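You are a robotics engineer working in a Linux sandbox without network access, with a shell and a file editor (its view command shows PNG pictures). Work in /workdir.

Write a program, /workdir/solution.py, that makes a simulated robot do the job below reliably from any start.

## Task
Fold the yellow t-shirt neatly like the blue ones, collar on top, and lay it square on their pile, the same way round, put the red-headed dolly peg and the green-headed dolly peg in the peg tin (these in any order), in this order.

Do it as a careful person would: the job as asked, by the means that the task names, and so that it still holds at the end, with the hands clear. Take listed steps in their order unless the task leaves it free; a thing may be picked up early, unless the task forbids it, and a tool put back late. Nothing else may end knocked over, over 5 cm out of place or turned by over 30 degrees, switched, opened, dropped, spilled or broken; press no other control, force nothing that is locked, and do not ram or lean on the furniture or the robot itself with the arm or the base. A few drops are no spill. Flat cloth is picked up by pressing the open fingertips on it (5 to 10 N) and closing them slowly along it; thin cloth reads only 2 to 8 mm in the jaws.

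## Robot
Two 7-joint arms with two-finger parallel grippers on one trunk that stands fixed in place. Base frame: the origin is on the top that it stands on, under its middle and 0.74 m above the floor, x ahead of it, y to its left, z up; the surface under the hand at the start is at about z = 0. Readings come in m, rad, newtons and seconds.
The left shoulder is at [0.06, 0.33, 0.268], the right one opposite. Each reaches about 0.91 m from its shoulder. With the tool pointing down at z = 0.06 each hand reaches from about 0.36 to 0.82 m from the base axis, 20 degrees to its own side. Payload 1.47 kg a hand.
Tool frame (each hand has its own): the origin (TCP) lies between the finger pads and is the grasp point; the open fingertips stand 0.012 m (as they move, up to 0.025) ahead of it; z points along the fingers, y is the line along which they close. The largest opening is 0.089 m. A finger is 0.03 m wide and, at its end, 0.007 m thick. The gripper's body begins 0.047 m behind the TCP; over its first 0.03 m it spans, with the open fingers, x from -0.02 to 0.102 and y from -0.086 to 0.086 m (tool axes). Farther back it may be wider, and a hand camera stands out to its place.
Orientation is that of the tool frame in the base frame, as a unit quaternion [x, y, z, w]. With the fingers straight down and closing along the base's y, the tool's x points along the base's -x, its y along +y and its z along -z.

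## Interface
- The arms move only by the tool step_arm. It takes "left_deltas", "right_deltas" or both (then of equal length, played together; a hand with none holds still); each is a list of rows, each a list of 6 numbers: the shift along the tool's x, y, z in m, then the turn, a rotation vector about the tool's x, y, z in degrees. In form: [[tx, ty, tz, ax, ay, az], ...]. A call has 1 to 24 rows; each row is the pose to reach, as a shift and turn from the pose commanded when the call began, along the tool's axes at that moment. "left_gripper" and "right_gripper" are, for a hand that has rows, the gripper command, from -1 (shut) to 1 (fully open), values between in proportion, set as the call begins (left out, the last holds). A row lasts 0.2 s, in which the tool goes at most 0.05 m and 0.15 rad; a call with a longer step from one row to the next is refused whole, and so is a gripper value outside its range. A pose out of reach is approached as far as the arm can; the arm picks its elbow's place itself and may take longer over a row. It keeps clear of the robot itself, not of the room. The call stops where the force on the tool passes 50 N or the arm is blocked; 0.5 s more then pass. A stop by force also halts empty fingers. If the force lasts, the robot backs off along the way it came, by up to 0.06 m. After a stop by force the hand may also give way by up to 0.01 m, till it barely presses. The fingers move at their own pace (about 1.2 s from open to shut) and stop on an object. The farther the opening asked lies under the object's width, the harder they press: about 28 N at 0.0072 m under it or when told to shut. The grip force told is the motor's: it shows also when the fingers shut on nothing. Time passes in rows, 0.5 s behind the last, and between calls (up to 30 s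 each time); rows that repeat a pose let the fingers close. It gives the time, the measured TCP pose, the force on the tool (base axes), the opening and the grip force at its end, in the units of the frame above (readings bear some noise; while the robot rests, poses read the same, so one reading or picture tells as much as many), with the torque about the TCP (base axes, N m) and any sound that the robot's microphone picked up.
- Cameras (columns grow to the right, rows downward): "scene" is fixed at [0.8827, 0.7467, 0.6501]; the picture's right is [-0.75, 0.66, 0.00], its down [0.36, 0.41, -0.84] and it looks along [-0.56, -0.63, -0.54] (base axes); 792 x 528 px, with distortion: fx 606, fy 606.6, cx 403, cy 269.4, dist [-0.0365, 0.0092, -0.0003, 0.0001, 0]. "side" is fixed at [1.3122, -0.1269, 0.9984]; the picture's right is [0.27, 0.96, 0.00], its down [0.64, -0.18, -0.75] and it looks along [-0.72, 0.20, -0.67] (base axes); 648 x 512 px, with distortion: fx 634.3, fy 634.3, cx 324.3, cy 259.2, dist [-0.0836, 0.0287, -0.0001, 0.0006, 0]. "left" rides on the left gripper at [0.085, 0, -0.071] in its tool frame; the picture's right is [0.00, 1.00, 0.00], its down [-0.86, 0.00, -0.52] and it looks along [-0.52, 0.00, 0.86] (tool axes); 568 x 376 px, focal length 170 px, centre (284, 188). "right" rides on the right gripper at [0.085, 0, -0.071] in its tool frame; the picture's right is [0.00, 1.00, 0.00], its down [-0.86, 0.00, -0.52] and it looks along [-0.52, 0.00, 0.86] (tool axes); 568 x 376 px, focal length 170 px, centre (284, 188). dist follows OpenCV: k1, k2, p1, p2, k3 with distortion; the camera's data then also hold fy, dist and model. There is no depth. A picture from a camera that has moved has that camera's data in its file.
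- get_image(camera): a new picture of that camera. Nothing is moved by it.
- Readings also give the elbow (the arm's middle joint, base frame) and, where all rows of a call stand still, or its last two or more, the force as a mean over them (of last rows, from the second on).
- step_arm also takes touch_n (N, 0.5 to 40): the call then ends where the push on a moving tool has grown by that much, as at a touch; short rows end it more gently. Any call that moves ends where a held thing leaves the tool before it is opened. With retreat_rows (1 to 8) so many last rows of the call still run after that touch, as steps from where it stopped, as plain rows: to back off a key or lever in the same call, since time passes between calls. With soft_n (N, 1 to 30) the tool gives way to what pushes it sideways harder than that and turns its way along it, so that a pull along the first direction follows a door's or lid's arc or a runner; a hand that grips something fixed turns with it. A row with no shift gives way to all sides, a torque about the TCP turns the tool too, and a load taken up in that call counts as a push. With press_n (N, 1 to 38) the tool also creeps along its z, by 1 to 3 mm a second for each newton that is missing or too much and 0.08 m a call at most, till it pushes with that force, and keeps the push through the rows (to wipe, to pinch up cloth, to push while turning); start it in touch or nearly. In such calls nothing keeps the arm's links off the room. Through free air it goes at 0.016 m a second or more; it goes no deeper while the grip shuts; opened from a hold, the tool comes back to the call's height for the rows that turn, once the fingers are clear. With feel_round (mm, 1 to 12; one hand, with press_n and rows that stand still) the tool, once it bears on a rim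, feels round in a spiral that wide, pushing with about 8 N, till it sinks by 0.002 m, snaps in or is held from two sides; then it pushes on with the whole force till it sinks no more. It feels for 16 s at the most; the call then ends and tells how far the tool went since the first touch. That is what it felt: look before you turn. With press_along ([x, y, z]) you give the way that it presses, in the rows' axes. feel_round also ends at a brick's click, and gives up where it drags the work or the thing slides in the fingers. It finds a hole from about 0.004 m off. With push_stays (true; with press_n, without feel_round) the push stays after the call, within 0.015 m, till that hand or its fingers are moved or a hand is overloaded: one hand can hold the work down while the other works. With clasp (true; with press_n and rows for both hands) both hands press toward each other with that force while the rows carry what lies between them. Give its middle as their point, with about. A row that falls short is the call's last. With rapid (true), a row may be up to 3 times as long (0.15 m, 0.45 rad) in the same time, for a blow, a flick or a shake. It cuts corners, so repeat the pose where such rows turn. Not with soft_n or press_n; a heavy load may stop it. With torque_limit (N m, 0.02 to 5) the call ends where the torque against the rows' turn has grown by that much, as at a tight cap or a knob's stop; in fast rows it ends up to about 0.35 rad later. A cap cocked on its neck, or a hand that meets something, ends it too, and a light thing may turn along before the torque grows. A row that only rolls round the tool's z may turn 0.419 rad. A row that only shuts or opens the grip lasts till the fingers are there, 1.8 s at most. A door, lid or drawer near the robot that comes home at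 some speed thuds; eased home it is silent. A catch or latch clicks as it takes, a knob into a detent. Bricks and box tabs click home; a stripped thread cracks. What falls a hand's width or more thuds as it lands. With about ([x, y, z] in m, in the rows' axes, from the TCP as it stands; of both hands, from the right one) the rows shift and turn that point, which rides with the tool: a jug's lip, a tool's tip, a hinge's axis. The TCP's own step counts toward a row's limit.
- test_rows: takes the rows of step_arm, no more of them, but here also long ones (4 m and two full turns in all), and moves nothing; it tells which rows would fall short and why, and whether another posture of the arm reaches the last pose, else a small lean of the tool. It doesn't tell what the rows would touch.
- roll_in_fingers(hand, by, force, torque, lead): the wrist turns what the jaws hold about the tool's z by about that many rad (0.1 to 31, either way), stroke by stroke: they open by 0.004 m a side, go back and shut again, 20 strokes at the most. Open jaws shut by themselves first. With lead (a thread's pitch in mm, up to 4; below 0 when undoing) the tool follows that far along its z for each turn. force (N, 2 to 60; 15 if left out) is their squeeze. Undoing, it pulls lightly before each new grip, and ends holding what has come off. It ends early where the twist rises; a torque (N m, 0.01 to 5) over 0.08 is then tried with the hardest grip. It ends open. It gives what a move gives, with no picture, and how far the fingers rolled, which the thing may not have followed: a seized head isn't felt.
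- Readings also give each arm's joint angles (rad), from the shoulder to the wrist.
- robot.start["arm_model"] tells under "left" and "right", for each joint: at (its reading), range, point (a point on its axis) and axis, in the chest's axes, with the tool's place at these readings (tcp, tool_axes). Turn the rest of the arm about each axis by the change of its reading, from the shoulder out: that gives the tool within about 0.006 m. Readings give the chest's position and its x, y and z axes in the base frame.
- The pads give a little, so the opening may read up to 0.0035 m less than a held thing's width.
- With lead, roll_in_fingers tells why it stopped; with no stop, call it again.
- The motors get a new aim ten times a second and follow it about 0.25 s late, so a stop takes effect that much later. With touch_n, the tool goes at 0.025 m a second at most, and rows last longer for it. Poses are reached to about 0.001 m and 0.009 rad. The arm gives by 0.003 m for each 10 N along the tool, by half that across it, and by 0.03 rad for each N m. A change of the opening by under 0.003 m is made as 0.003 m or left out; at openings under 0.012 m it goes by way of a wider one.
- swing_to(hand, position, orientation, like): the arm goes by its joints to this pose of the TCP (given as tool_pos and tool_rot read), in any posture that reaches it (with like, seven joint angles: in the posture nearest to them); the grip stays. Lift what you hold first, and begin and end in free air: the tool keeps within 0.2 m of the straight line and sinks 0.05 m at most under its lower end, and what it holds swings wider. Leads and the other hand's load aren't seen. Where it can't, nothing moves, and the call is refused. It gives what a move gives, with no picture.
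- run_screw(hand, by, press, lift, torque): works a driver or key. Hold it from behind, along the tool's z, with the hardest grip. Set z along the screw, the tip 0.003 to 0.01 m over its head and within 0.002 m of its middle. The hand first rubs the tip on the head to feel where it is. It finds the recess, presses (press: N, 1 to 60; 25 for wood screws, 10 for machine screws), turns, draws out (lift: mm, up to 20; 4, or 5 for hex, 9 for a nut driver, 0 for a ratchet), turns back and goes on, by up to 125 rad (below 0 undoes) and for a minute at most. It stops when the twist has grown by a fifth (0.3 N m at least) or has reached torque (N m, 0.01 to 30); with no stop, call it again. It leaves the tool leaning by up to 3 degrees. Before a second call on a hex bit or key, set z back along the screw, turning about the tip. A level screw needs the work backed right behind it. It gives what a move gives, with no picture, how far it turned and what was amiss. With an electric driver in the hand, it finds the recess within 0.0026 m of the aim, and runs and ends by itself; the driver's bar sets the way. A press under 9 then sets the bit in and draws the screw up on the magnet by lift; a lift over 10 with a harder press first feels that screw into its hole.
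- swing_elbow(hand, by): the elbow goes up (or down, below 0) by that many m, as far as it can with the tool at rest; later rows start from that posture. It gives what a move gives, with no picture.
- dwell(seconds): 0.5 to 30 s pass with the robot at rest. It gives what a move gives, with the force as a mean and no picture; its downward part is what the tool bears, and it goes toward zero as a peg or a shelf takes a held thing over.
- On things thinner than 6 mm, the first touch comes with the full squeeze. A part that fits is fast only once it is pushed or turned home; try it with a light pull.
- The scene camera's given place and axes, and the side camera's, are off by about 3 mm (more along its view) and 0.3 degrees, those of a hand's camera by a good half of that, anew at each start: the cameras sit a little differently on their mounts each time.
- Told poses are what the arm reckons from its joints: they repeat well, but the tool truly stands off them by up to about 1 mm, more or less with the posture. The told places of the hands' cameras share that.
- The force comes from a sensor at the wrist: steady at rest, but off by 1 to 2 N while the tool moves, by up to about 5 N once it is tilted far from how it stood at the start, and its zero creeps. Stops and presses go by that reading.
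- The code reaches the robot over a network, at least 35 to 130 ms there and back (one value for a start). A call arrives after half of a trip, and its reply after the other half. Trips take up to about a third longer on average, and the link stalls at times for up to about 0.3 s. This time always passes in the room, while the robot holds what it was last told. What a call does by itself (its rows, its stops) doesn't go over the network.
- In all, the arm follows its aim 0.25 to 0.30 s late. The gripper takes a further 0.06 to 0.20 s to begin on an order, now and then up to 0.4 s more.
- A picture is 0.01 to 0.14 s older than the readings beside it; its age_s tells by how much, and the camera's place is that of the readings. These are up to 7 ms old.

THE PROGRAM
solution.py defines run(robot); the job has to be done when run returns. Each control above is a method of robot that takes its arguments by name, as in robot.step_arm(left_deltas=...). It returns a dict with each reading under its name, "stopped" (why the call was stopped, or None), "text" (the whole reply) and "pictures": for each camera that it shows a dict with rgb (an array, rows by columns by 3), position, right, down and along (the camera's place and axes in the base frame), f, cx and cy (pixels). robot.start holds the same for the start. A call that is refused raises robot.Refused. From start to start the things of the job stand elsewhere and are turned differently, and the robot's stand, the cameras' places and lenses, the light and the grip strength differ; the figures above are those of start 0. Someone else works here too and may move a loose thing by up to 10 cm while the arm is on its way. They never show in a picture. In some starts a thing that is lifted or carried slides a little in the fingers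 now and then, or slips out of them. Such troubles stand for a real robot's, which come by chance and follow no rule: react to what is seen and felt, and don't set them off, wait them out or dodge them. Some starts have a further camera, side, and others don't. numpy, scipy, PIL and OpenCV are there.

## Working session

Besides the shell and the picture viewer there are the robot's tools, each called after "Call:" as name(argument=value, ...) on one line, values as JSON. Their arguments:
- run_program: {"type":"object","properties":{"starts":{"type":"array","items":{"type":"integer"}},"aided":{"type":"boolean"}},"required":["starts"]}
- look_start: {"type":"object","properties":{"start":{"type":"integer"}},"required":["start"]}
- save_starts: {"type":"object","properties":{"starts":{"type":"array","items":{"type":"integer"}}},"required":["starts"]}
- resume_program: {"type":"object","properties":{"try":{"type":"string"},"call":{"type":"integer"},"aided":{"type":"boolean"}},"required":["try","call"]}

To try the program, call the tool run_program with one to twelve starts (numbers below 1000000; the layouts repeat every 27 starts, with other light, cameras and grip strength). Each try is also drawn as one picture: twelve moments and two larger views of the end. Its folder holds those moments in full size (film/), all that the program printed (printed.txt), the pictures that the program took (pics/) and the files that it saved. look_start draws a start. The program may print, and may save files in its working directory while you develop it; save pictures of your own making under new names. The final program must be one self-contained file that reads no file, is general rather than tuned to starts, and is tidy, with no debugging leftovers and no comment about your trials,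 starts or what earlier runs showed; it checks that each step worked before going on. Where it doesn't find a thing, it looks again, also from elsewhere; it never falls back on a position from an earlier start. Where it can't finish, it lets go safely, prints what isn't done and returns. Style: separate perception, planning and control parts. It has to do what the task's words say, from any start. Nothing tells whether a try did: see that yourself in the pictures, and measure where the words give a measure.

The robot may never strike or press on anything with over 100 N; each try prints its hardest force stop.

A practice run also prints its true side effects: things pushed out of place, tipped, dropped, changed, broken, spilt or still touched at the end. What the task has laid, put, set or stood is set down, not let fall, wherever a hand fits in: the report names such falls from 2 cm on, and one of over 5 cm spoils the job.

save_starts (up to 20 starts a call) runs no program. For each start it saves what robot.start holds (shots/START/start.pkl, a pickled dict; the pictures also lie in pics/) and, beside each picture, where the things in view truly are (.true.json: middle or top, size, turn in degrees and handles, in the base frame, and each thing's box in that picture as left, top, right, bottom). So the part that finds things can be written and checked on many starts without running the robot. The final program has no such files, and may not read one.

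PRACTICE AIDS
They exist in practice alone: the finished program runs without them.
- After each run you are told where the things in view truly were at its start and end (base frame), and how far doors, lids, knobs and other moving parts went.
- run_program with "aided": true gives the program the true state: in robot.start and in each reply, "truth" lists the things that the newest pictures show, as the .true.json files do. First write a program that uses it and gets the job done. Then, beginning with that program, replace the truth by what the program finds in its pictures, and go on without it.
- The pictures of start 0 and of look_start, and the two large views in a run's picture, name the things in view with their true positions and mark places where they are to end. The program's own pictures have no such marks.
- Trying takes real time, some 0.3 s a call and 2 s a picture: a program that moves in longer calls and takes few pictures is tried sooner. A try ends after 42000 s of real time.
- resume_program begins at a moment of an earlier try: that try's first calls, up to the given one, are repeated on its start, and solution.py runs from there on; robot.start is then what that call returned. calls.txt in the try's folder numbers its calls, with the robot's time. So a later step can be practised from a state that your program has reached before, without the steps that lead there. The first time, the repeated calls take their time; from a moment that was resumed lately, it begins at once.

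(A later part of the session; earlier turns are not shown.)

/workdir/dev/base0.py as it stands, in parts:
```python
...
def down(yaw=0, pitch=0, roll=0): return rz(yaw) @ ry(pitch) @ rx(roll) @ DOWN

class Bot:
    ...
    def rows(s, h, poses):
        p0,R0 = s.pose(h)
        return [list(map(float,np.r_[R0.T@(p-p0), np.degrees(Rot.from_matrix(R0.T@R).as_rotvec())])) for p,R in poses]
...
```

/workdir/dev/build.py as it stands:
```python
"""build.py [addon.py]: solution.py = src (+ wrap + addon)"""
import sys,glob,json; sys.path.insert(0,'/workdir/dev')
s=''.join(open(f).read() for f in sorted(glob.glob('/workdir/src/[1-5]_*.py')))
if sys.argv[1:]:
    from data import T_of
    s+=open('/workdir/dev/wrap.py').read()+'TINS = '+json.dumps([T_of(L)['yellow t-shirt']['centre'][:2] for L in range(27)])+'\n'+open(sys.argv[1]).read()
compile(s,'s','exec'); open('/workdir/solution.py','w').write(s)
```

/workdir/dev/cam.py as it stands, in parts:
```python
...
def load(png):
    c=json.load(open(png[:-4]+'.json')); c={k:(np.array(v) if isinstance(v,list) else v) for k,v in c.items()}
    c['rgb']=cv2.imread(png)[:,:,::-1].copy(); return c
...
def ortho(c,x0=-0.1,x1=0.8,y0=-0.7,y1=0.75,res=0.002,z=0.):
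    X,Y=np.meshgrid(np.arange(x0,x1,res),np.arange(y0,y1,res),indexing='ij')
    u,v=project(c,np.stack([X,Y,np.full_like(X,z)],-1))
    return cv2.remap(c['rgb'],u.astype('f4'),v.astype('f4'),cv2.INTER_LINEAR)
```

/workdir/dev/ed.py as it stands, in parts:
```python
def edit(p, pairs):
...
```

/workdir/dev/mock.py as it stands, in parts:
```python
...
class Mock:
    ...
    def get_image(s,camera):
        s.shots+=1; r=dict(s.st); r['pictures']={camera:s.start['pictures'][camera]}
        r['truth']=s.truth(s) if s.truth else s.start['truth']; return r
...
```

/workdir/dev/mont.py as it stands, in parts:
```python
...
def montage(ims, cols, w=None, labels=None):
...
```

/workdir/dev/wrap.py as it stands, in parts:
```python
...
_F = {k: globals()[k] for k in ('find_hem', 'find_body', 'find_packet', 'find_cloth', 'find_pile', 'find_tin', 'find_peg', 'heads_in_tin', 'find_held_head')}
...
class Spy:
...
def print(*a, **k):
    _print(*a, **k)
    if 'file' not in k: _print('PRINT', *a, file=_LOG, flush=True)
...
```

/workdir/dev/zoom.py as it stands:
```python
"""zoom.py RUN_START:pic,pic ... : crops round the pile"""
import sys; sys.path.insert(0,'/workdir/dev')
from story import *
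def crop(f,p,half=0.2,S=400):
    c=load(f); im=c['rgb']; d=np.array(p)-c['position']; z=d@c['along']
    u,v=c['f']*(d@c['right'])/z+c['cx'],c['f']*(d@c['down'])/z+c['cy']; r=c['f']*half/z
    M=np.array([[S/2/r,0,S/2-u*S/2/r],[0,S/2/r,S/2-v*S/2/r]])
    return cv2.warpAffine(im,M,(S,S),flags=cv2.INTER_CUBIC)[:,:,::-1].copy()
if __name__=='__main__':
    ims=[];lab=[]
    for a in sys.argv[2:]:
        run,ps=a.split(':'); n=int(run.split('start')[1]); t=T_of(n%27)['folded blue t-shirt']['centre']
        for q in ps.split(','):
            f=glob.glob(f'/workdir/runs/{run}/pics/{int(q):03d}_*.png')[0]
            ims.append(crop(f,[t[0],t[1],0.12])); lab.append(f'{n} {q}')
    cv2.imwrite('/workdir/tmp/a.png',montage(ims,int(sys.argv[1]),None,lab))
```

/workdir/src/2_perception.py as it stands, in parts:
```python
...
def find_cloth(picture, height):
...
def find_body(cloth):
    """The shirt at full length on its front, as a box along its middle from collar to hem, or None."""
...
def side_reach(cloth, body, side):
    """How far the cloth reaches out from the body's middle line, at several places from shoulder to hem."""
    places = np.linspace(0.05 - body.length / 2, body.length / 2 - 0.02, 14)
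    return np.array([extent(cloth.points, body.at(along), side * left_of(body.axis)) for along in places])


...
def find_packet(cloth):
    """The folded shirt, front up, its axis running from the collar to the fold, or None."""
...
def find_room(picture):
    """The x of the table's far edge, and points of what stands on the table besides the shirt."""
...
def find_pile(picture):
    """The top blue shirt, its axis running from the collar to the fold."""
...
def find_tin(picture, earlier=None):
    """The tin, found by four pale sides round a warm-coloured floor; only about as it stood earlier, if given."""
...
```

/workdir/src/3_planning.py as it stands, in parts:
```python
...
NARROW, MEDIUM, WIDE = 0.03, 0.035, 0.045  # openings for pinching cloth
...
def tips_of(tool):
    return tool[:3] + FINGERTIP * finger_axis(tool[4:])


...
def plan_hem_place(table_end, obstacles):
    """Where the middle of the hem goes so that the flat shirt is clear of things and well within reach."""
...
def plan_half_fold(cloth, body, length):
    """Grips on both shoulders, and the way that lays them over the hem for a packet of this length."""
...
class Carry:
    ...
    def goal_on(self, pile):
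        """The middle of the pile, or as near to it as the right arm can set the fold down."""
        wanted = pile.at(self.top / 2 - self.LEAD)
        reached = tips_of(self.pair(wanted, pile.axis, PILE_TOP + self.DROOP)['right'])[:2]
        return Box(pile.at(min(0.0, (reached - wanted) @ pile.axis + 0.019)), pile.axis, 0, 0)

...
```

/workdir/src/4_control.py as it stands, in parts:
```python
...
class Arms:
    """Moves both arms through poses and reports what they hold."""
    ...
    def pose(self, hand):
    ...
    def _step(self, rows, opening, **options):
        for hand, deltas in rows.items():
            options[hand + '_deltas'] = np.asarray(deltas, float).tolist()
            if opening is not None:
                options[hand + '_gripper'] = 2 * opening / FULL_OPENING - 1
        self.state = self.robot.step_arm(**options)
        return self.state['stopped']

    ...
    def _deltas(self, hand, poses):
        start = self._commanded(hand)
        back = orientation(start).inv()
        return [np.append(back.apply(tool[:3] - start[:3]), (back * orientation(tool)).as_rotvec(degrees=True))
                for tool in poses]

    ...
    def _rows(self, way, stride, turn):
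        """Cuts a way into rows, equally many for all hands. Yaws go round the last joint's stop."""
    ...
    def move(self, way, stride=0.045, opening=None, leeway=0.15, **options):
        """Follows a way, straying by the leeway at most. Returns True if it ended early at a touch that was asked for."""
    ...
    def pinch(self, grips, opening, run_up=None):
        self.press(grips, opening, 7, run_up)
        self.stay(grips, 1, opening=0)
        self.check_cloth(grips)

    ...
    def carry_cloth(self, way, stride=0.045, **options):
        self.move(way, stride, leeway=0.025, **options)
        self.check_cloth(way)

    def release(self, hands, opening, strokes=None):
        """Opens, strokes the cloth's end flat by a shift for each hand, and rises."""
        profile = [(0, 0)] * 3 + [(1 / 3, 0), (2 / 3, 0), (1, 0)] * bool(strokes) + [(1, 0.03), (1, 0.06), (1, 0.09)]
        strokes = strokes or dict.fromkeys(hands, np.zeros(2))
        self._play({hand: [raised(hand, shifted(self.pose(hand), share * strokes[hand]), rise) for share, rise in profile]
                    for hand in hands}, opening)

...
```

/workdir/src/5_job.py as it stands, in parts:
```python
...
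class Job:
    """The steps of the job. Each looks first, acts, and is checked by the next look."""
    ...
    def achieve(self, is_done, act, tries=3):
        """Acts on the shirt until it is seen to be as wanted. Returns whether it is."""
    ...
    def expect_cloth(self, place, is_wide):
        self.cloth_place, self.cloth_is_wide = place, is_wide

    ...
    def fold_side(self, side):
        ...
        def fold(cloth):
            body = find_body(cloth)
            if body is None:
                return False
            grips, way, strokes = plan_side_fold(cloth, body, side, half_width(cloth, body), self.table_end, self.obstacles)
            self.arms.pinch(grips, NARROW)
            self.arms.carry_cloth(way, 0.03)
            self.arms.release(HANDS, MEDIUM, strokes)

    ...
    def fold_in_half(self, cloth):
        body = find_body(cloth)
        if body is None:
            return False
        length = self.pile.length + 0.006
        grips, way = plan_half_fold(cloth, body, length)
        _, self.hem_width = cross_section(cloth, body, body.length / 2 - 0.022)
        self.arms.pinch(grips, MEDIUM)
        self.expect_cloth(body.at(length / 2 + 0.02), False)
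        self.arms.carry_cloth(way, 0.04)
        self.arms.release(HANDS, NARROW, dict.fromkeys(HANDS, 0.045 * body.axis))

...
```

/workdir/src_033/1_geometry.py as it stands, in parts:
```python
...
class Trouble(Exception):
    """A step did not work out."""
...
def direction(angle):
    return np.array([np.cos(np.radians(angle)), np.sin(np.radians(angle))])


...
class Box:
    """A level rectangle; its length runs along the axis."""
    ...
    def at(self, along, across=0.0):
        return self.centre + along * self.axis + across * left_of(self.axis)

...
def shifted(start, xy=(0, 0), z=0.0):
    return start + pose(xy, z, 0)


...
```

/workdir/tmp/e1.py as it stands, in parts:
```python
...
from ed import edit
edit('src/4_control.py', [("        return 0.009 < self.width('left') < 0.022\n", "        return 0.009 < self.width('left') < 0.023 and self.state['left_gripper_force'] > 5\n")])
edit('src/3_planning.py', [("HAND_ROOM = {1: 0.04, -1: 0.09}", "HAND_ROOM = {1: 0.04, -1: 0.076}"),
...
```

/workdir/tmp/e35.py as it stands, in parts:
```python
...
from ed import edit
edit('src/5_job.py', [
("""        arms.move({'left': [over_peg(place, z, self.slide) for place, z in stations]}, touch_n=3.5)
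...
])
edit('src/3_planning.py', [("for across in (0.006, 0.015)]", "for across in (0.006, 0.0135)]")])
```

View /workdir/tmp/b.png

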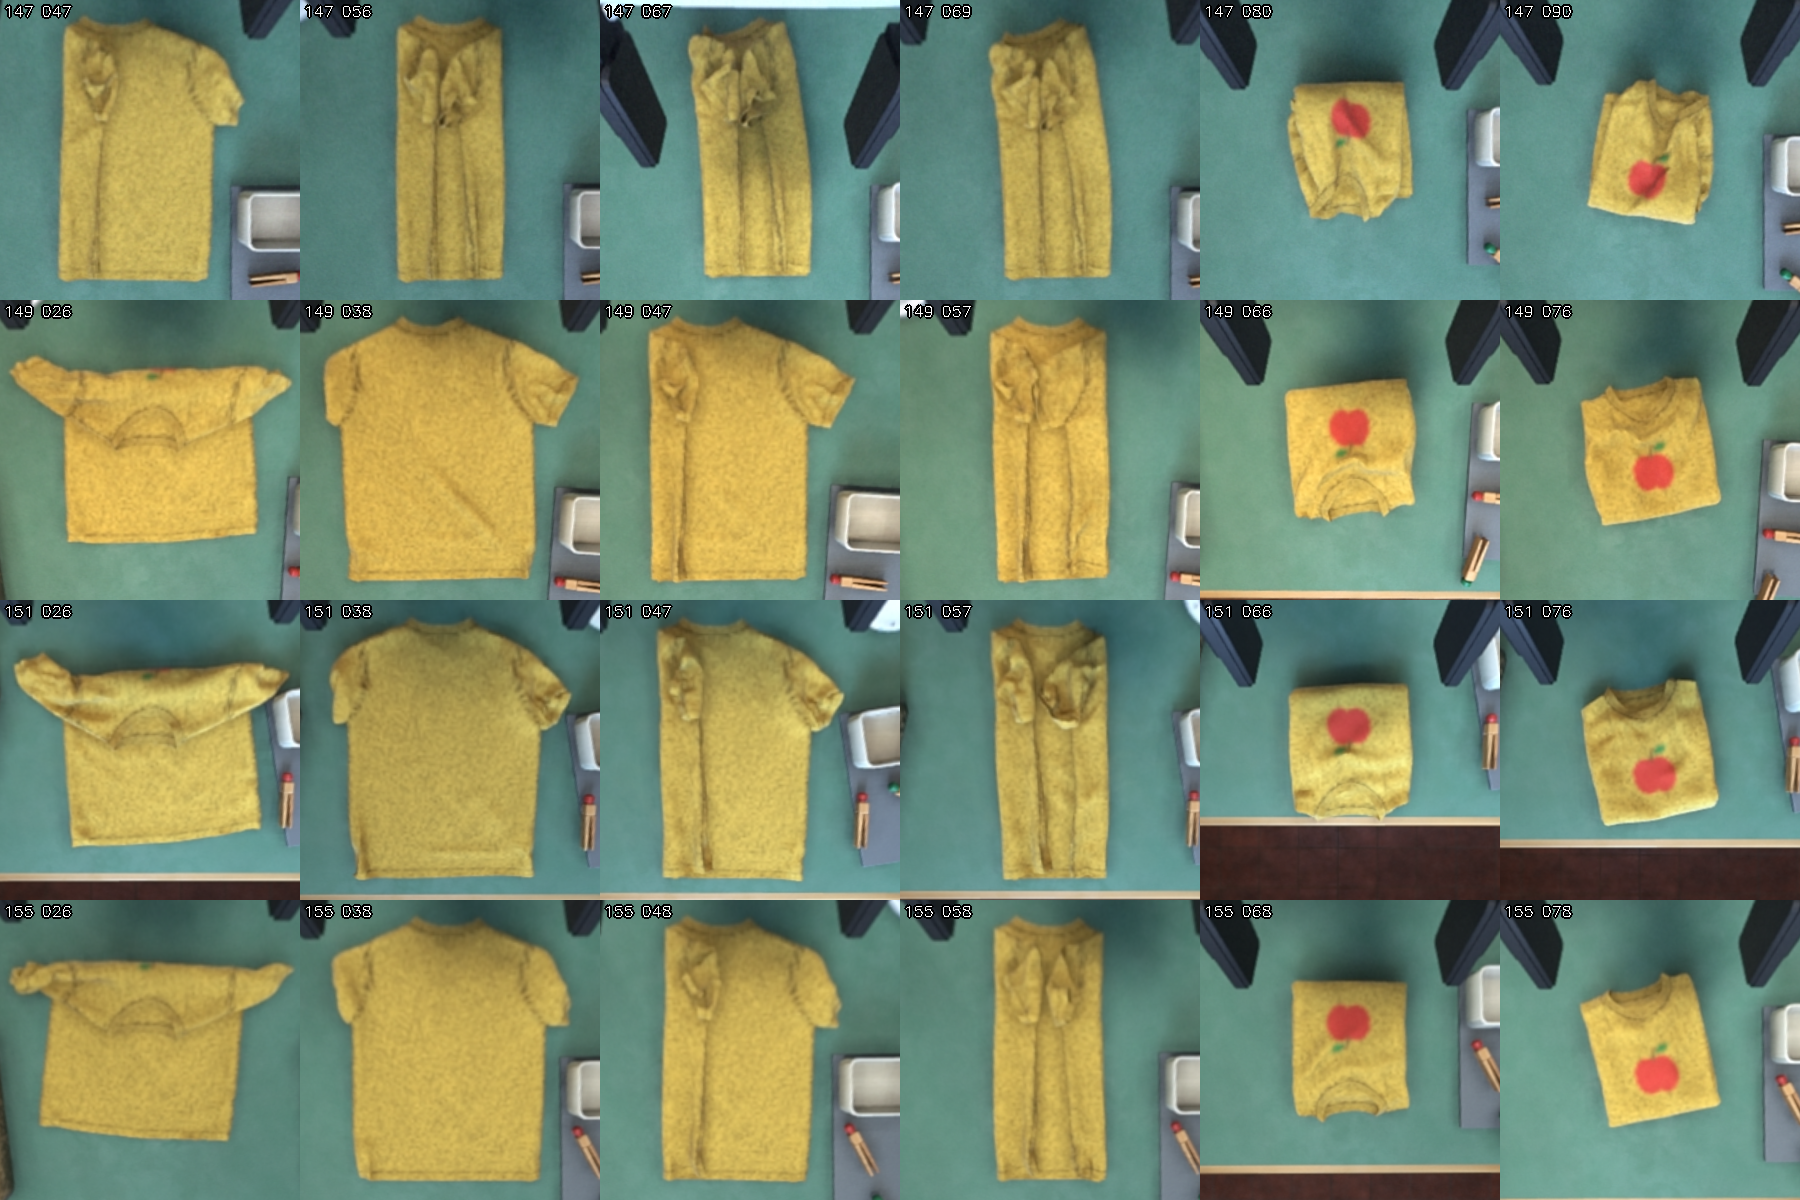

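View /workdir/tmp/a.png

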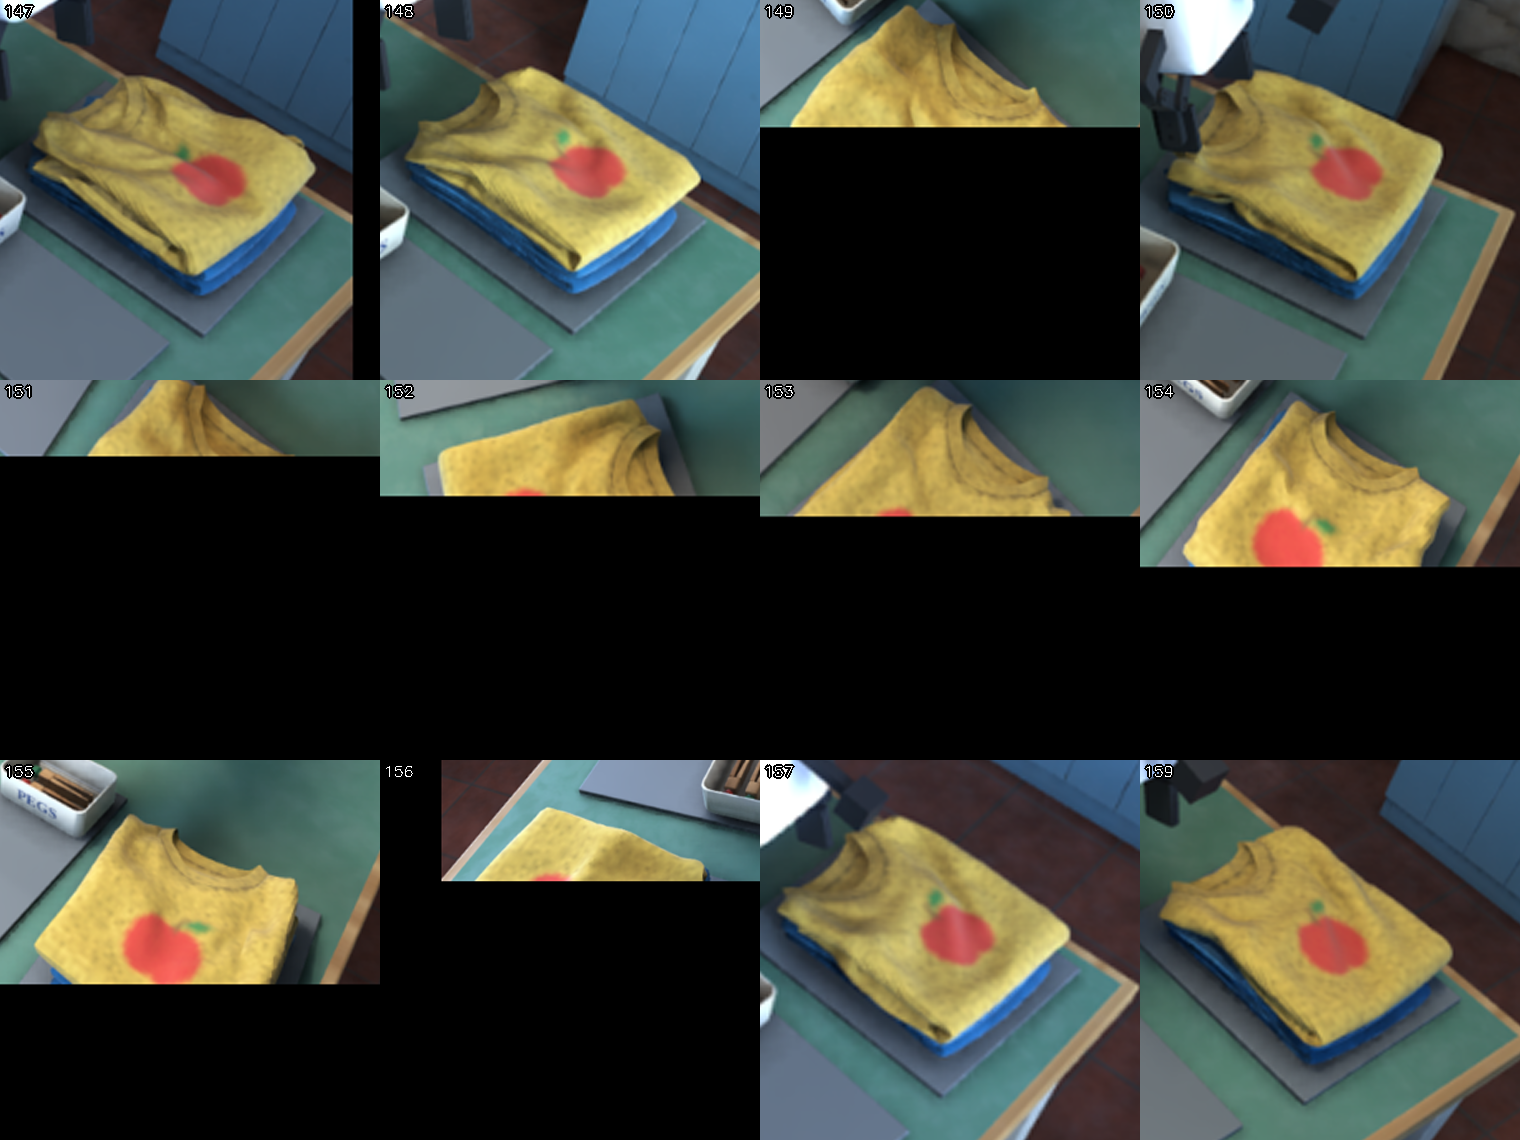

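```bash
cd /workdir && ls runs | sed 's/_start.*//' | sort | uniq -c | tr '\n' ' '; ls runs/*/log.txt | sed 's/_start.*//' | sort | uniq -c| tr '\n' ' '; echo; cat > tmp/t8.py <<'EOF'
import sys; sys.path.insert(0,'/workdir/dev')
from zoom import *
for R in sys.argv[1:]:
  for run in sorted(glob.glob(f'/workdir/runs/{R}_*')):
    F=sorted(glob.glob(run+'/pics/*right.png'))[2:]; out=[]
    for f in F:
        c=find_cloth(load(f),.005); b=find_body(c) if c else None
        if b is None: continue
        r,l=side_reach(c,b,-1)*1e3,side_reach(c,b,1)*1e3
        out.append('R%3.0f %3.0f %3.0f L%3.0f %3.0f %3.0f'%(r[:4].max(),r[5:9].mean(),r[-3:].mean(),l[:4].max(),l[5:9].mean(),l[-3:].mean()))
    print(run[-3:],' | '.join(out[-3:]))
EOF
python3 tmp/t8.py 033 035
```

```text
      1 003       4 004       1 005      12 006       1 007       1 008       1 009       1 010      12 011      12 012       3 013      12 014      12 015       1 016      12 017       1 018       1 019      12 020      12 021      12 022       1 023       1 024       1 025       1 026       1 027       1 028       1 029       1 030       8 031       8 032      12 033       8 034      12 035       1 runs/005      12 runs/006       1 runs/007       1 runs/008       1 runs/009       1 runs/010      12 runs/011      12 runs/012       3 runs/013      12 runs/014      12 runs/015       1 runs/016      12 runs/017       1 runs/018       1 runs/019      12 runs/020      12 runs/021      12 runs/022       1 runs/023       1 runs/024       1 runs/025       1 runs/026       1 runs/027       1 runs/028       1 runs/029       1 runs/030       8 runs/031       8 runs/032       8 runs/034 
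135 R187 152 151 L207 167 155 | R 93  95  96 L205 166 157 | R 91  95  93 L 87  88  87
136 R 83  87  82 L193 157 153 | R 88  88  83 L 92  92  97 | R 88  86  79 L 92  95 101
137 R179 155 148 L236 164 159 | R 91  90  79 L233 165 151 | R 93  90  76 L 97 100 101
138 R198 155 150 L194 160 151 | R 82  79  79 L197 163 161 | R 81  82  81 L 99  97  97
139 R193 155 144 L196 160 155 | R 89  90  90 L196 158 152 | R 88  92  94 L 90  88  87
140 R181 152 148 L205 167 162 | R104  95  92 L202 165 164 | R109 101  95 L 79  73  71
141 R200 151 154 L208 166 160 | R 90  86  85 L204 162 160 | R 89  87  86 L 93  95  91
142 R192 151 143 L198 164 157 | R 90  81  80 L197 163 162 | R 87  83  82 L103  99  92
143 R201 161 158 L194 155 147 | R 81  83  82 L200 159 158 | R 88  91  88 L 94  89  88
144 R197 157 144 L193 155 152 | R 87  91  80 L196 156 151 | R 84  86  74 L 92  96 104
145 R194 163 162 L190 156 149 | R 87  87  81 L196 160 155 | R 89  92  86 L 89  88  87
146 R193 153 152 L197 161 156 | R 90  86  70 L197 159 157 | R 92  84  66 L 89  93  98
147 R 84  87  86 L 86  88  86 | R 73  59  53 L104 117 121 | R 99  81  74 L 82  95  98
148 R182 157 153 L198 162 158 | R 87  85  84 L197 161 158 | R 85  85  86 L 99  95  95
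149 R172 147 140 L240 168 163 | R 92  93  94 L239 163 160 | R 97 100 101 L 91  88  79
150 R200 160 157 L202 158 149 | R 87  87  83 L202 157 153 | R 86  86  79 L 98  98 106
151 R180 155 148 L212 163 145 | R 92  87  81 L211 160 150 | R 90  85  76 L 98  98  93
152 R202 163 161 L193 156 145 | R 89  94  95 L193 153 142 | R 89  93  91 L 90  89  88
153 R183 152 146 L239 166 154 | R 88  92  96 L236 167 158 | R 91  95  99 L 87  84  82
154 R191 153 149 L195 165 161 | R100 101 101 L191 158 152 | R 95  96  92 L 79  77  78
155 R189 159 154 L195 158 150 | R 87  88  85 L197 158 154 | R 90  90  87 L 86  88  93
156 R192 157 146 L198 158 153 | R 91  91  86 L197 153 149 | R 96  92  84 L 86  86  85
157 R197 157 153 L196 158 153 | R 86  88  89 L196 156 150 | R 89  89  85 L 89  92 100
159 R182 159 154 L196 161 151 | R 88  86  84 L198 164 162 | R 91  94  94 L 89  79  74
```

```bash
cd /workdir && ls runs/035_start147/pics | grep png | tr '\n' ' '; echo; grep -h "fold_in_half/pinch " runs/02[0-2]*/log.txt | sed -E 's/.*c([0-9]+)\].*l:.* w([0-9.]+) q.* r:.* w([0-9.]+) q.*/\2,\3/' | tr '\n' ' '
```

```text
000_left.png 000_right.png 000_scene.png 000_side.png 004_left.png 005_right.png 007_left.png 009_left.png 010_left.png 013_right.png 025_right.png 037_right.png 047_right.png 056_right.png 067_right.png 069_right.png 080_right.png 090_right.png 092_left.png 106_left.png 108_left.png 109_left.png 111_left.png 119_left.png 124_left.png 125_left.png 127_left.png 135_left.png 140_left.png 
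```

```bash
cd /workdir && grep -h "fold_in_half" runs/022_start108/log.txt | cut -c1-250; grep -h "fold_in_half/pinch" runs/02[0-2]*/log.txt | awk 'NR%1==0' | sed -E 's/.*l:.* w([0-9.]+) q.* r:.* w([0-9.]+) q.*/\1,\2/' | awk -F, '$1<20' | tr '\n' ' '; grep -h "left the tool" runs/0*/log.txt | cut -c1-120
```

```text
[3643s t=103.5 c52] fold_in_half/pinch/press l:[0.149 0.101 0.029] F[-0.6  0.   1.7] w35.1 q[ 0.7 -0.4  0.7] r:[ 0.153 -0.044  0.033] F[-0.1  0.   0.8] w35.7 q[ 0.9 -0.1  0.4] 
[3683s t=104.8 c53] fold_in_half/pinch/press/stay l:[0.149 0.1   0.029] F[0.5 0.8 6. ] w35.1 q[ 0.7 -0.3  0.7] r:[ 0.153 -0.044  0.028] F[ 0.2 -1.5  5.8] w35.7 q[ 0.9 -0.1  0.4] 
[3776s t=107.1 c54] fold_in_half/pinch/stay l:[0.15  0.098 0.029] F[ 1.9 -0.9  7.4] w3.3 q[ 0.7 -0.3  0.7] r:[ 0.153 -0.042  0.029] F[1.  0.2 7. ] w4.8 q[ 0.9 -0.1  0.4] 
[3938s t=111.2 c55] fold_in_half/f/carry_cloth l:[0.555 0.111 0.038] F[-0.5 -0.7  1.4] w3.3 q[0.1 0.6 0.3] r:[ 0.562 -0.036  0.037] F[-0.4  0.6  1.8] w4.5 q[0.5 0.7 0. ] 
[4037s t=114.1 c57] fold_in_half/release l:[0.6   0.113 0.127] F[ 0.1  0.2 -0.4] w30.0 q[0.1 0.6 0.3] r:[ 0.606 -0.035  0.126] F[-0.3 -0.3 -0.1] w30.3 q[ 0.4  0.8 -0. ] 
4.8,4.0 3.1,2.3 2.8,3.6 4.1,3.6 4.4,3.6 4.0,4.0 3.6,4.0 6.0,4.3 5.6,4.1 5.0,3.6 3.7,3.7 3.6,4.3 2.7,2.7 4.4,4.4 3.7,4.1 2.4,3.5 2.9,4.3 4.0,4.0 3.2,3.5 3.1,4.4 3.5,4.0 4.9,5.2 3.6,3.6 3.3,4.8 4.3,3.6 4.9,3.5 4.0,4.0 2.8,4.0 3.2,3.6 3.7,4.0 3.9,3.6 3.3,3.5 4.8,4.8 2.4,3.6 3.7,4.7 [5817s t=158.5 c95] stretch_by_sleeves/f/carry_cloth l:[0.42 0.14 0.36] F[ 0.  -0.2  0.1] w0.0 r:[ 0.419 -0.217  0.36 ] 
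PRINT A move on the shirt failed: stopped in row 10 (left hand): the held thing left the tool; the commanded pose is now
[6035s t=158.3 c99] stretch_by_sleeves/f/carry_cloth l:[0.422 0.128 0.36 ] F[ 0.  -0.5 -0.5] w4.3 r:[ 0.418 -0.231  0.36
PRINT A move on the shirt failed: stopped in row 10 (right hand): the held thing left the tool; the commanded pose is no
[5590s t=146.7 c79] bring_to_pile/f/carry_cloth l:[0.544 0.371 0.311] F[ 0.   0.1 -0.2] w7.6 r:[0.532 0.136 0.308] F[-0.
PRINT A move on the shirt failed: stopped in row 2 (right hand): the held thing left the tool; the commanded pose is now
[6239s t=171.0 c85] bring_to_pile/f/carry_cloth l:[0.486 0.355 0.309] F[ 0.1 -0.1  0.3] w6.8 r:[0.496 0.154 0.308] F[-0.
PRINT A move on the shirt failed: stopped in row 2 (right hand): the held thing left the tool; the commanded pose is now
[6695s t=222.4 c127] do_pegs/stow_peg/carry_peg l:[0.487 0.179 0.1  ] F[ 0.  -0.1  0.1] w0.0 r:[ 0.35  -0.2    0.271] F[
PRINT A try with the green peg failed: stopped in row 1 (left hand): the held thing left the tool; the commanded pose is
[5874s t=196.8 c116] do_pegs/stow_peg/hover_peg/carry_peg l:[0.569 0.134 0.148] F[-0.4 -0.3 -0.3] w0.0 q[-1.7 -0.9  1.8]
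PRINT A try with the green peg failed: stopped in row 4 (left hand): the held thing left the tool; the commanded pose is
[32s t=18.9 c17] do_pegs/stow_peg/pick_peg/carry_peg l:[0.37  0.274 0.148] F[0.3 0.  0. ] w0.0 q[-0.2 -0.5  0.4] r:[ 0.3
PRINT A try with the red peg failed: stopped in row 3 (left hand): the held thing left the tool; the commanded pose is n
[105s t=63.0 c44] do_pegs/stow_peg/hover_peg/carry_peg l:[0.584 0.177 0.148] F[0.1 0.1 0.5] w0.0 q[-2.  -0.6  2.1] r:[ 0
PRINT A try with the green peg failed: stopped in row 5 (left hand): the held thing left the tool; the commanded pose is
[112s t=66.0 c43] do_pegs/stow_peg/pick_peg/carry_peg l:[0.608 0.178 0.148] F[0.  0.1 0.3] w0.0 q[-2.2 -0.6  2.3] r:[ 0.
PRINT A try with the green peg failed: stopped in row 3 (left hand): the held thing left the tool; the commanded pose is
[122s t=75.5 c47] do_pegs/stow_peg/pick_peg/carry_peg l:[0.64  0.206 0.148] F[ 0.  -0.1 -0.5] w0.0 q[-2.2 -0.7  2.2] r:[
PRINT A try with the green peg failed: stopped in row 3 (left hand): the held thing left the tool; the commanded pose is
```

```bash
cd /workdir && cat > tmp/t9.py <<'EOF'
import sys; sys.path.insert(0,'/workdir/dev')
from zoom import *
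ims=[];lab=[]
for R in sys.argv[1:]:
  for run in sorted(glob.glob(f'/workdir/runs/{R}_*')):
    F=sorted(glob.glob(run+'/pics/*right.png'))[2:]
    for f in F:
        p=load(f); c=find_cloth(p,.005); b=find_body(c) if c else None
        if b is None or max(side_reach(c,b,-1).max(),side_reach(c,b,1).max())>.13: continue
        grips,way=plan_half_fold(c,b,.235); m=b.at(-b.length/2+.06); S=300; h=.125; res=2*h/S
        im=ortho(p,m[0]-h*.7,m[0]+h*.7,m[1]-h,m[1]+h,res=res,z=.008)[:int(S*.7),:S,::-1].copy()
        for hand,g in grips.items():
            t=tips_of(g)[:2]; B=Box(t,direction(g[3]),.03,MEDIUM)
            pts=np.array([(B.at(i*.015,j*MEDIUM/2)-m+[h*.7,h])[::-1]/res for i,j in ((1,1),(1,-1),(-1,-1),(-1,1))]).round().astype('i4')
            cv2.polylines(im,[pts],True,(255,0,0),1)
        ims.append(im); lab.append(run[-3:]+' '+f[-13:-10]); break
cv2.imwrite('/workdir/tmp/a.png',montage(ims,6,None,lab))
EOF
python3 tmp/t9.py 033 035
```

```text
(no output)
```

View /workdir/tmp/a.png

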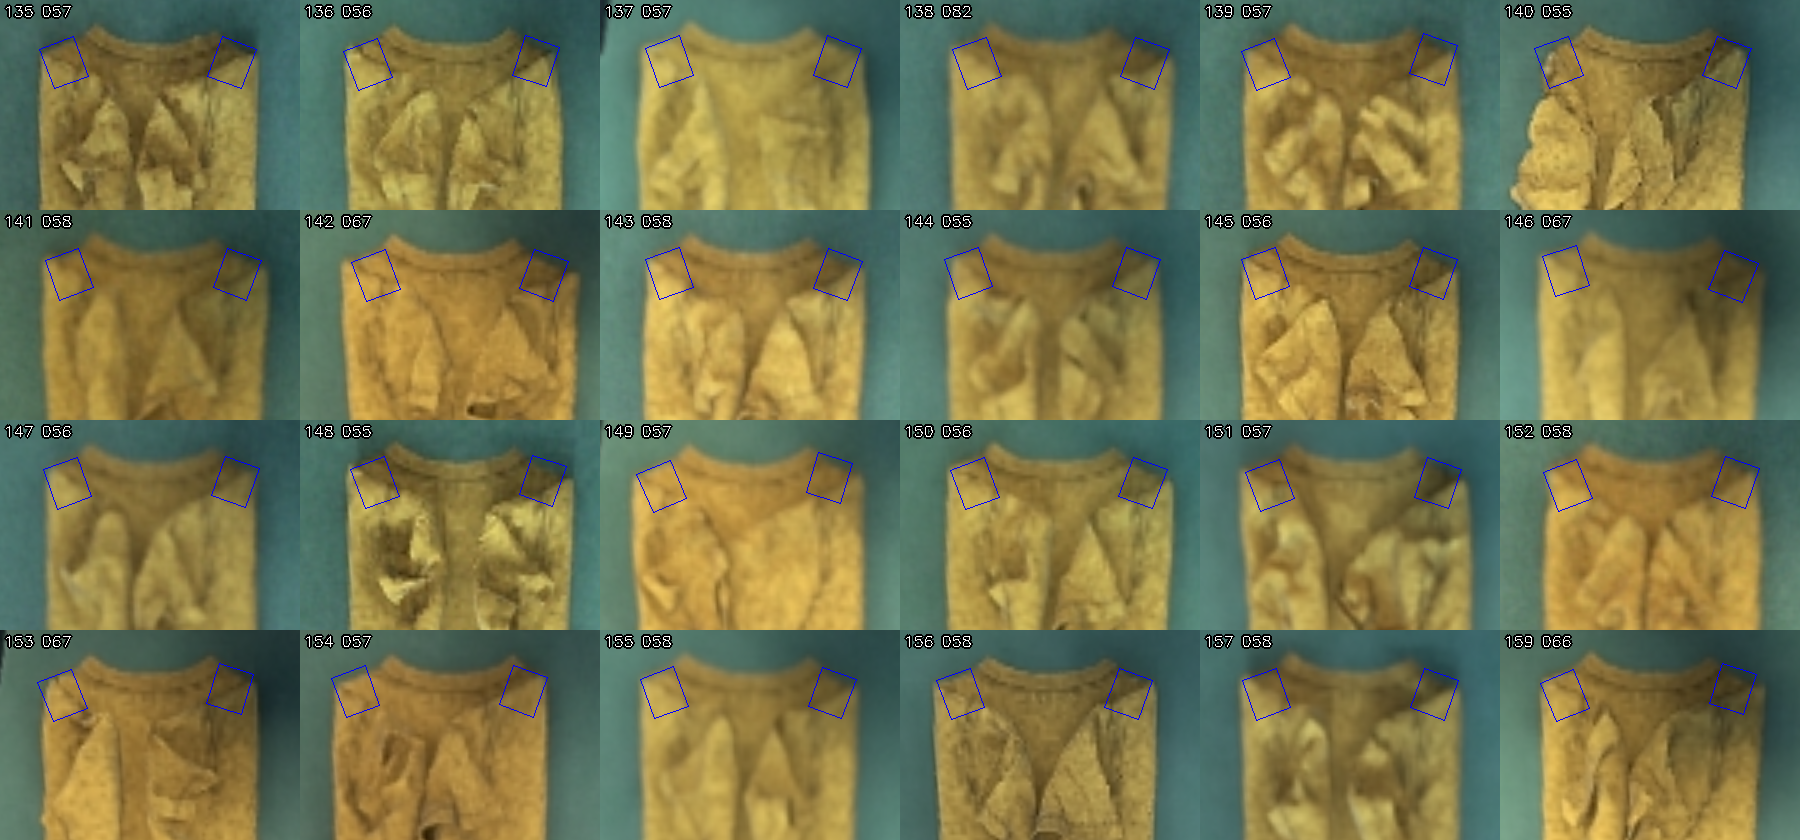

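```bash
cd /workdir && cp -r src src_035 && cat dev/wrap.py; cat dev/a_corner.py | head -40; cat > tmp/e36.py <<'EOF'
import sys; sys.path.insert(0,'dev')
from ed import edit
edit('src/4_control.py', [
("""    def release(self, hands, opening, strokes=None):""",
'''    def fold_over(self, grips, opening, way, stride):
        """Pinches a flap and turns it over. If a hand loses it early on, the other lays it back as it was."""
        self.pinch(grips, opening)
        try:
            self.carry_cloth(way, stride)
        except Trouble:
            passed = np.linalg.norm(np.array(way['left'])[:, :3] - self.pose('left')[:3], axis=1).argmin()
            if passed <= len(way['left']) / 2:
                self.move({hand: way[hand][:passed][::-1] + [shifted(grips[hand], z=0.008)] for hand in way}, stride)
            raise

    def release(self, hands, opening, strokes=None):'''),
])
edit('src/5_job.py', [
("""            self.arms.pinch(grips, NARROW)
            self.arms.carry_cloth(way, 0.03)
""","""            self.arms.fold_over(grips, NARROW, way, 0.03)
"""),
("""        self.arms.pinch(grips, MEDIUM)
        self.expect_cloth(body.at(length / 2 + 0.02), False)
        self.arms.carry_cloth(way, 0.04)
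""","""        self.arms.fold_over(grips, MEDIUM, way, 0.04)
        self.expect_cloth(body.at(length / 2 + 0.02), False)
"""),
])
edit('src/3_planning.py', [
("pile.at(min(0.0, (reached - wanted) @ pile.axis + 0.019))", "pile.at(min(-0.004, (reached - wanted) @ pile.axis + 0.019))"),
('''"""The middle of the pile, or as near to it as the right arm can set the fold down."""''',
 '''"""The middle of the pile, less what the packet slides on, or as near to it as the right arm can set the fold down."""'''),
])
EOF
python3 tmp/e36.py; python3 - <<'EOF'
import sys; sys.path.insert(0,'/workdir/dev')
from lib import *
r='/workdir/runs/035_start147/pics/'
te,ob=find_room(load(r+'005_right.png')); print(te,len(ob),plan_hem_place(te,ob)); print(find_pile(load(r+'007_left.png'))); print(find_tin(load(r+'009_left.png')))
EOF
```

```text
# ------------------------------------------------------------------ development add-on
import time as _time, pickle as _pickle
_LOG = open('log.txt', 'w')
def say(*a): print(*a, file=_LOG, flush=True)
def _things(rep):
    T = rep.get('truth', []); T = T if isinstance(T, list) else T['things']
    out = {}
    for t in T:
        if 'centre' in t and (t['name'] not in out or t['centre'][2] > out[t['name']]['centre'][2]): out[t['name']] = t
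    return out
def _fmt(b):
    if isinstance(b, Box): return '(%.3f %.3f a%.0f L%.3f W%.3f)' % (*b.centre, heading(b.axis), b.length, b.width)
    if isinstance(b, Cloth): return 'cloth area %.3f hem %s body %s packet %s' % (b.area, _fmt(_F['find_hem'](b)), _fmt(_F['find_body'](b)), _fmt(_F['find_packet'](b)))
    if isinstance(b, dict): return str({k: np.round(v, 3).tolist() for k, v in b.items()})
    return str(b)
_F = {k: globals()[k] for k in ('find_hem', 'find_body', 'find_packet', 'find_cloth', 'find_pile', 'find_tin', 'find_peg', 'heads_in_tin', 'find_held_head')}
def _logged(name):
    def f(*a):
        t = _time.process_time(); r = _F[name](*a); say('      ', name, a[1] if name == 'find_peg' else '', _fmt(r), 'cpu %.2f' % (_time.process_time() - t)); return r
    return f
for _k in ('find_cloth', 'find_pile', 'find_tin', 'find_peg', 'heads_in_tin', 'find_held_head'): globals()[_k] = _logged(_k)
class Enough(Exception): pass
class Spy:
    def __init__(s, robot):
        s.r = robot; s.start = robot.start; s.Refused = robot.Refused; s.n = 0; s.t0 = _time.time(); s.seen = {}; s.t = 0
    def where(s):
        import sys
        f, out = sys._getframe(2), []
        while f:
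            n = f.f_code.co_name
            if not n.startswith(('_', '<')) and n not in ('run', 'achieve', 'do_shirt', 'spread', 'move', 'travel') and 'Job' in str(type(f.f_locals.get('self'))) + ('Job' if 'Arms' in str(type(f.f_locals.get('self'))) else '') and n not in out: out.append(n)
            f = f.f_back
        return '/'.join(out[::-1])
    def log(s, l, w):
        s.n += 1; s.t = l['t']
        say(f"[{_time.time()-s.t0:.0f}s t={l['t']:.1f} c{s.n}] {w}", *[f"{h[0]}:{np.round(l[h+'_tool_pos'],3)} F{np.round(l[h+'_contact_force'],1)} w{l[h+'_width']*1000:.1f} q{np.round(l[h+'_joint angles'][:3],1)}" for h in HANDS], (l['stopped'] or '')[:90])
        extra = [t for t in l['text'].split('\n') if t and not t.startswith(('left_', 'right_', 'chest', 't:', 'left joints allow', 'right joints allow'))]
        if extra and not l['stopped']: say('     TEXT', ' | '.join(extra)[:400])
        return l
    cap = 1e9
    def step_arm(s, **a):
        if s.t > s.cap: raise Enough()
        return s.log(s.r.step_arm(**a), s.where())
    def swing_to(s, **a): return s.log(s.r.swing_to(**a), 'swing')
    def get_image(s, camera):
        r = s.r.get_image(camera=camera); s.n += 1
        for k, t in _things(r).items():
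            d = {q: t[q] for q in ('centre', 'yaw', 'tilt', 'corners', 'own_corners', 'neck', 'lies_open', 'top_z') if q in t}
            d.update({q: t[q] for q in t if q not in d and q not in ('name', 'size', 'box', 'foot_top_z', 'box_px') and 'yellow' in k})
            if d != s.seen.get(k) and any(w in k for w in ('shirt', 'peg')) and 'board' not in k: say('     truth', k, d)
            s.seen[k] = d
        say(f'   c{s.n} photo {camera}')
        return r
def _snap_after(name, cams):
    old = getattr(Arms, name)
    def f(self, *a, **k):
        try: return old(self, *a, **k)
        finally:
            for c in cams:
                if c in self.robot.start['pictures'] or c == 'scene': self.robot.get_image(camera=c)
    setattr(Arms, name, f)
_print = print
def print(*a, **k):
    _print(*a, **k)
    if 'file' not in k: _print('PRINT', *a, file=_LOG, flush=True)
_run = run
def layout_of(robot):
    c = np.array(_things(robot.start)['yellow t-shirt']['centre'][:2])
    return int(np.linalg.norm(np.array(TINS) - c, axis=1).argmin())
MODE = 'stroke'
def run(robot):
    r = Spy(robot); job = Job(r); arms = job.arms
    pile = job.pile = Box(np.array([0.520, 0.511]), direction(1.5), 0.229, 0.189); job.table_end = 0.7; job.cloth_place = np.array([0.42, 0.02])
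    def probe(tag):
        job.cloth = None; cloth = job.look_at_cloth()
        T = _things(r.get_image(camera='scene')); y = T['yellow t-shirt']; c = np.array(y['corners']); q = np.c_[pile.local(c[:, :2]), c[:, 2]]
        q = q[np.argsort(q[:, 0])]; p = q[:2]; q = q[2:]; q = q[np.argsort(q[:, 1])]; p = p[np.argsort(p[:, 1])]
        f = lambda v: (np.array(v) * 1000).round().astype(int).tolist()
        _print('PROBE', tag, 'R', f(q[0]), 'L', f(q[1]), 'back', f(p), 'neck', f(pile.local(np.array(y['neck'][:2]))), 'top', y['top_z'], 'pile', T.get('folded blue t-shirt', {}).get('centre'),
               'fold', f([extent(cloth.points, pile.at(0, a), pile.axis) for a in (-0.075, -0.04, 0, 0.04, 0.075)]))
        return cloth
    cloth = job.look_at_cloth(); packet = find_packet(cloth); job.look_from({})
    job.carry_to_pile(Carry(cloth, packet, 0.181, Carry.SHALLOW_BITE))
    cloth = probe('laid')
    if MODE == 'stroke':
        a, b = pile.at(0.035, -0.06), pile.at(0.07, -0.058)
        arms.travel({'left': tips_at(a, 0.15, 180)}, 0.025)
        arms.move({'left': [tips_at(a, PILE_TOP + 0.05, 180), tips_at(a, PILE_TOP + 0.018, 180)]}, 0.02); _print('F', arms.state['left_contact_force'])
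        arms.move({'left': [tips_at(b, PILE_TOP + 0.018, 180), tips_at(b, PILE_TOP + 0.1, 180)]}, [0.008, 0.02])
    else:
        # jaws across the right side's edge, close to the fold; the corner is drawn forward and inward
        along = extent(cloth.points, pile.at(0, -0.07), pile.axis) - 0.022
        edge = extent(cloth.points, pile.at(along), -left_of(pile.axis))
        grip = tips_at(pile.at(along, -edge + 0.014), PILE_TOP + 0.006, heading(pile.axis) + 180)
        arms.travel({'left': shifted(grip, z=0.1)}, 0.04)
        arms.move({'left': [shifted(grip, z=0.04), grip]}, 0.02); _print('F', arms.state['left_contact_force'])
        arms.stay(['left'], 4, opening=0); _print('w', arms.width('left')); r.get_image(camera='scene')
        pull = 0.026 * pile.axis + 0.008 * left_of(pile.axis)
        arms.move({'left': [shifted(grip, z=0.012), shifted(grip, pull, 0.012), shifted(grip, pull, 0.004)]}, 0.01); r.get_image(camera='scene')
        arms.release(['left'], 0.04)
    probe(MODE)
0.7100000000000001 1926 [ 0.545 -0.05 ]
Box(centre=array([0.53247116, 0.4052462 ]), axis=array([0.99849926, 0.05476529]), length=np.float64(0.22859107171198778), width=np.float64(0.18677463436218114))
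Box(centre=array([0.444, 0.205]), axis=array([6.123234e-17, 1.000000e+00]), length=0.125, width=0.085)
```

```bash
cd /workdir && cat > dev/a_half.py <<'EOF'
def run(robot):
    r = Spy(robot); job = Job(r); arms = job.arms
    job.pile = Box(np.array([0.53247116, 0.4052462]), np.array([0.99849926, 0.05476529]), 0.22859107171198778, 0.18677463436218114)
    job.table_end = 0.71; job.hem_place = np.array([0.545, -0.05]); job.tin = Box(np.array([0.444, 0.205]), direction(90), .125, .085)
    job.obstacles = np.zeros((0, 2)); job.cloth_place = np.array([0.33, -0.05]); job.cloth_is_wide = True
    pics = robot.start.get('pictures') or {}
    if 'right' in pics: job.cloth = _F['find_cloth'](pics['right'], 0.005)
    print('result', job.achieve(lambda cloth: find_packet(cloth) is not None, job.fold_in_half))
    r.get_image(camera='scene')
EOF
python3 dev/build.py dev/a_half.py
```

```text
(no output)
```

Call:
resume_program(try="035_start147", call=43, aided=true)

```text
start 147: the program ran to its end; ended at 115 s after 8 calls; force stops 0; side effects: none; picture: runs/036_start147/film.png
truly, at the start (base frame, m): yellow t-shirt middle [0.425, -0.161, 0.032], its own corners (two of the hem, then the upper outer ends) [[0.39, -0.089, 0.001], [0.425, -0.153, 0.001], [0.352, -0.245, 0.001], [0.475, -0.08, 0.001]], the middle of its top edge [0.436, -0.247, 0.005], 21% lying open; red-headed dolly peg middle [0.54, 0.205, 0.016], turned 96.0 degrees; peg tin top [0.442, 0.205, 0.012], turned 90.0 degrees; green-headed dolly peg middle [0.641, 0.194, 0.016], turned -129.0 degrees; peg tin middle [0.442, 0.205, 0.031], turned 90.0 degrees; peg board middle [0.52, 0.205, 0.004], turned 90.0 degrees; folded blue t-shirt middle [0.531, 0.405, 0.039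], turned 93.0 degrees
truly, at the end (base frame, m): yellow t-shirt middle [0.456, -0.062, 0.014], its own corners (two of the hem, then the upper outer ends) [[0.534, -0.028, 0.009], [0.539, -0.076, 0.009], [0.479, -0.117, 0.01], [0.454, -0.03, 0.019]], the middle of its top edge [0.563, -0.052, 0.002], 26% lying open; red-headed dolly peg middle [0.54, 0.205, 0.016], turned 96.0 degrees; peg tin top [0.442, 0.205, 0.012], turned 90.0 degrees; green-headed dolly peg middle [0.641, 0.194, 0.016], turned -129.0 degrees; peg tin middle [0.442, 0.205, 0.031], turned 90.0 degrees; folded blue t-shirt middle [0.531, 0.405, 0.039], turned 93.0 degrees; peg board middle [0.52, 0.205, 0.004], turned 90.0 degrees; folded blue t-shirt middle [0.53, 0.412, 0.018], turned 90.0 degrees; linen board middle [0.532, 0.41, 0.004], turned 92.0 degrees
result True
```

```bash
cd /workdir; cut -c1-230 runs/036_start147/log.txt; ls runs/036_start147/pics
```

```text
[13s t=98.1 c1] fold_in_half/fold_over/pinch/press l:[0.147 0.016 0.032] F[0.3 0.4 0.9] w35.7 q[-0.1 -0.9  1.6] r:[ 0.144 -0.125  0.032] F[-0.2 -0.2  0.3] w34.9 q[ 1.  -0.4  0.3] 
[40s t=99.4 c2] fold_in_half/fold_over/pinch/press/stay l:[0.148 0.015 0.029] F[0.5 1.  5.3] w35.7 q[-0.1 -0.9  1.6] r:[ 0.146 -0.124  0.028] F[ 0.9 -1.4  6.7] w35.3 q[ 1.  -0.4  0.3] 
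[163s t=105.1 c3] fold_in_half/fold_over/pinch/stay l:[0.148 0.014 0.029] F[ 1.4 -0.3  5.1] w3.2 q[-0.1 -0.9  1.6] r:[ 0.146 -0.122  0.029] F[0.2 1.1 7.5] w4.8 q[ 1.  -0.4  0.3] 
[233s t=109.2 c4] fold_in_half/fold_over/carry_cloth l:[0.562 0.019 0.035] F[0.2 0.  1. ] w2.7 q[-2.  -1.1  2.1] r:[ 0.563 -0.127  0.038] F[-0.5  0.4  3.1] w4.8 q[ 0.5  0.6 -0.2] 
[261s t=111.7 c5] fold_in_half/release l:[0.607 0.019 0.125] F[ 0.4  0.3 -0.1] w29.6 q[-2.2 -1.1  2.1] r:[ 0.607 -0.127  0.128] F[ 0.   0.2 -0.1] w29.6 q[ 0.4  0.6 -0.2] 
[264s t=114.4 c6] look_at_cloth/search/look_from l:[0.35  0.3   0.271] F[0.2 0.2 0.4] w88.8 q[-0.7 -0.8  0.6] r:[ 0.434 -0.054  0.274] F[-0.3  0.   0.1] w88.4 q[ 0.7 -0.2  0.1] 
     truth yellow t-shirt {'centre': [0.456, -0.062, 0.014], 'corners': [[0.348, 0.016, 0.015], [0.37, -0.156, 0.011], [0.571, -0.134, 0.01], [0.554, 0.027, 0.013]], 'own_corners': [[0.534, -0.028, 0.009], [0.539, -0.076, 0.009], 
     truth red-headed dolly peg {'centre': [0.54, 0.205, 0.016], 'yaw': 96.0, 'tilt': 0}
     truth green-headed dolly peg {'centre': [0.641, 0.194, 0.016], 'yaw': -129.0, 'tilt': 0}
     truth peg tin {'centre': [0.442, 0.205, 0.031], 'yaw': 90.0, 'tilt': 0}
     truth folded blue t-shirt {'centre': [0.531, 0.405, 0.039], 'yaw': 93.0, 'tilt': 0}
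   c7 photo right
       find_cloth  cloth area 0.038 hem (0.562 -0.056 a6 L0.000 W0.160) body None packet (0.464 -0.062 a-175 L0.214 W0.180) cpu 0.04
PRINT result True
   c8 photo scene
057_right.json
057_right.png
067_right.json
067_right.png
068_scene.json
068_scene.png
```

```bash
cd /workdir && cat >> dev/a_half.py <<'EOF'
_cc = Arms.carry_cloth; _once = [True]
def _carry(self, way, stride=0.045, **k):
    if not _once: return _cc(self, way, stride, **k)
    _once.pop(); rows = self._rows(way, stride, 0.14)
    self._step({h: self._deltas(h, p[:1]) for h, p in rows.items()}, None)
    self._step({'left': np.zeros((3, 6))}, 0.02)
    self._step({h: self._deltas(h, p[1:5]) for h, p in rows.items()}, None)
    self._step({'left': np.zeros((3, 6))}, 0); self.robot.get_image(camera='scene')
    raise Trouble('lost (practice)')
Arms.carry_cloth = _carry
EOF
python3 dev/build.py dev/a_half.py
```

```text
(no output)
```

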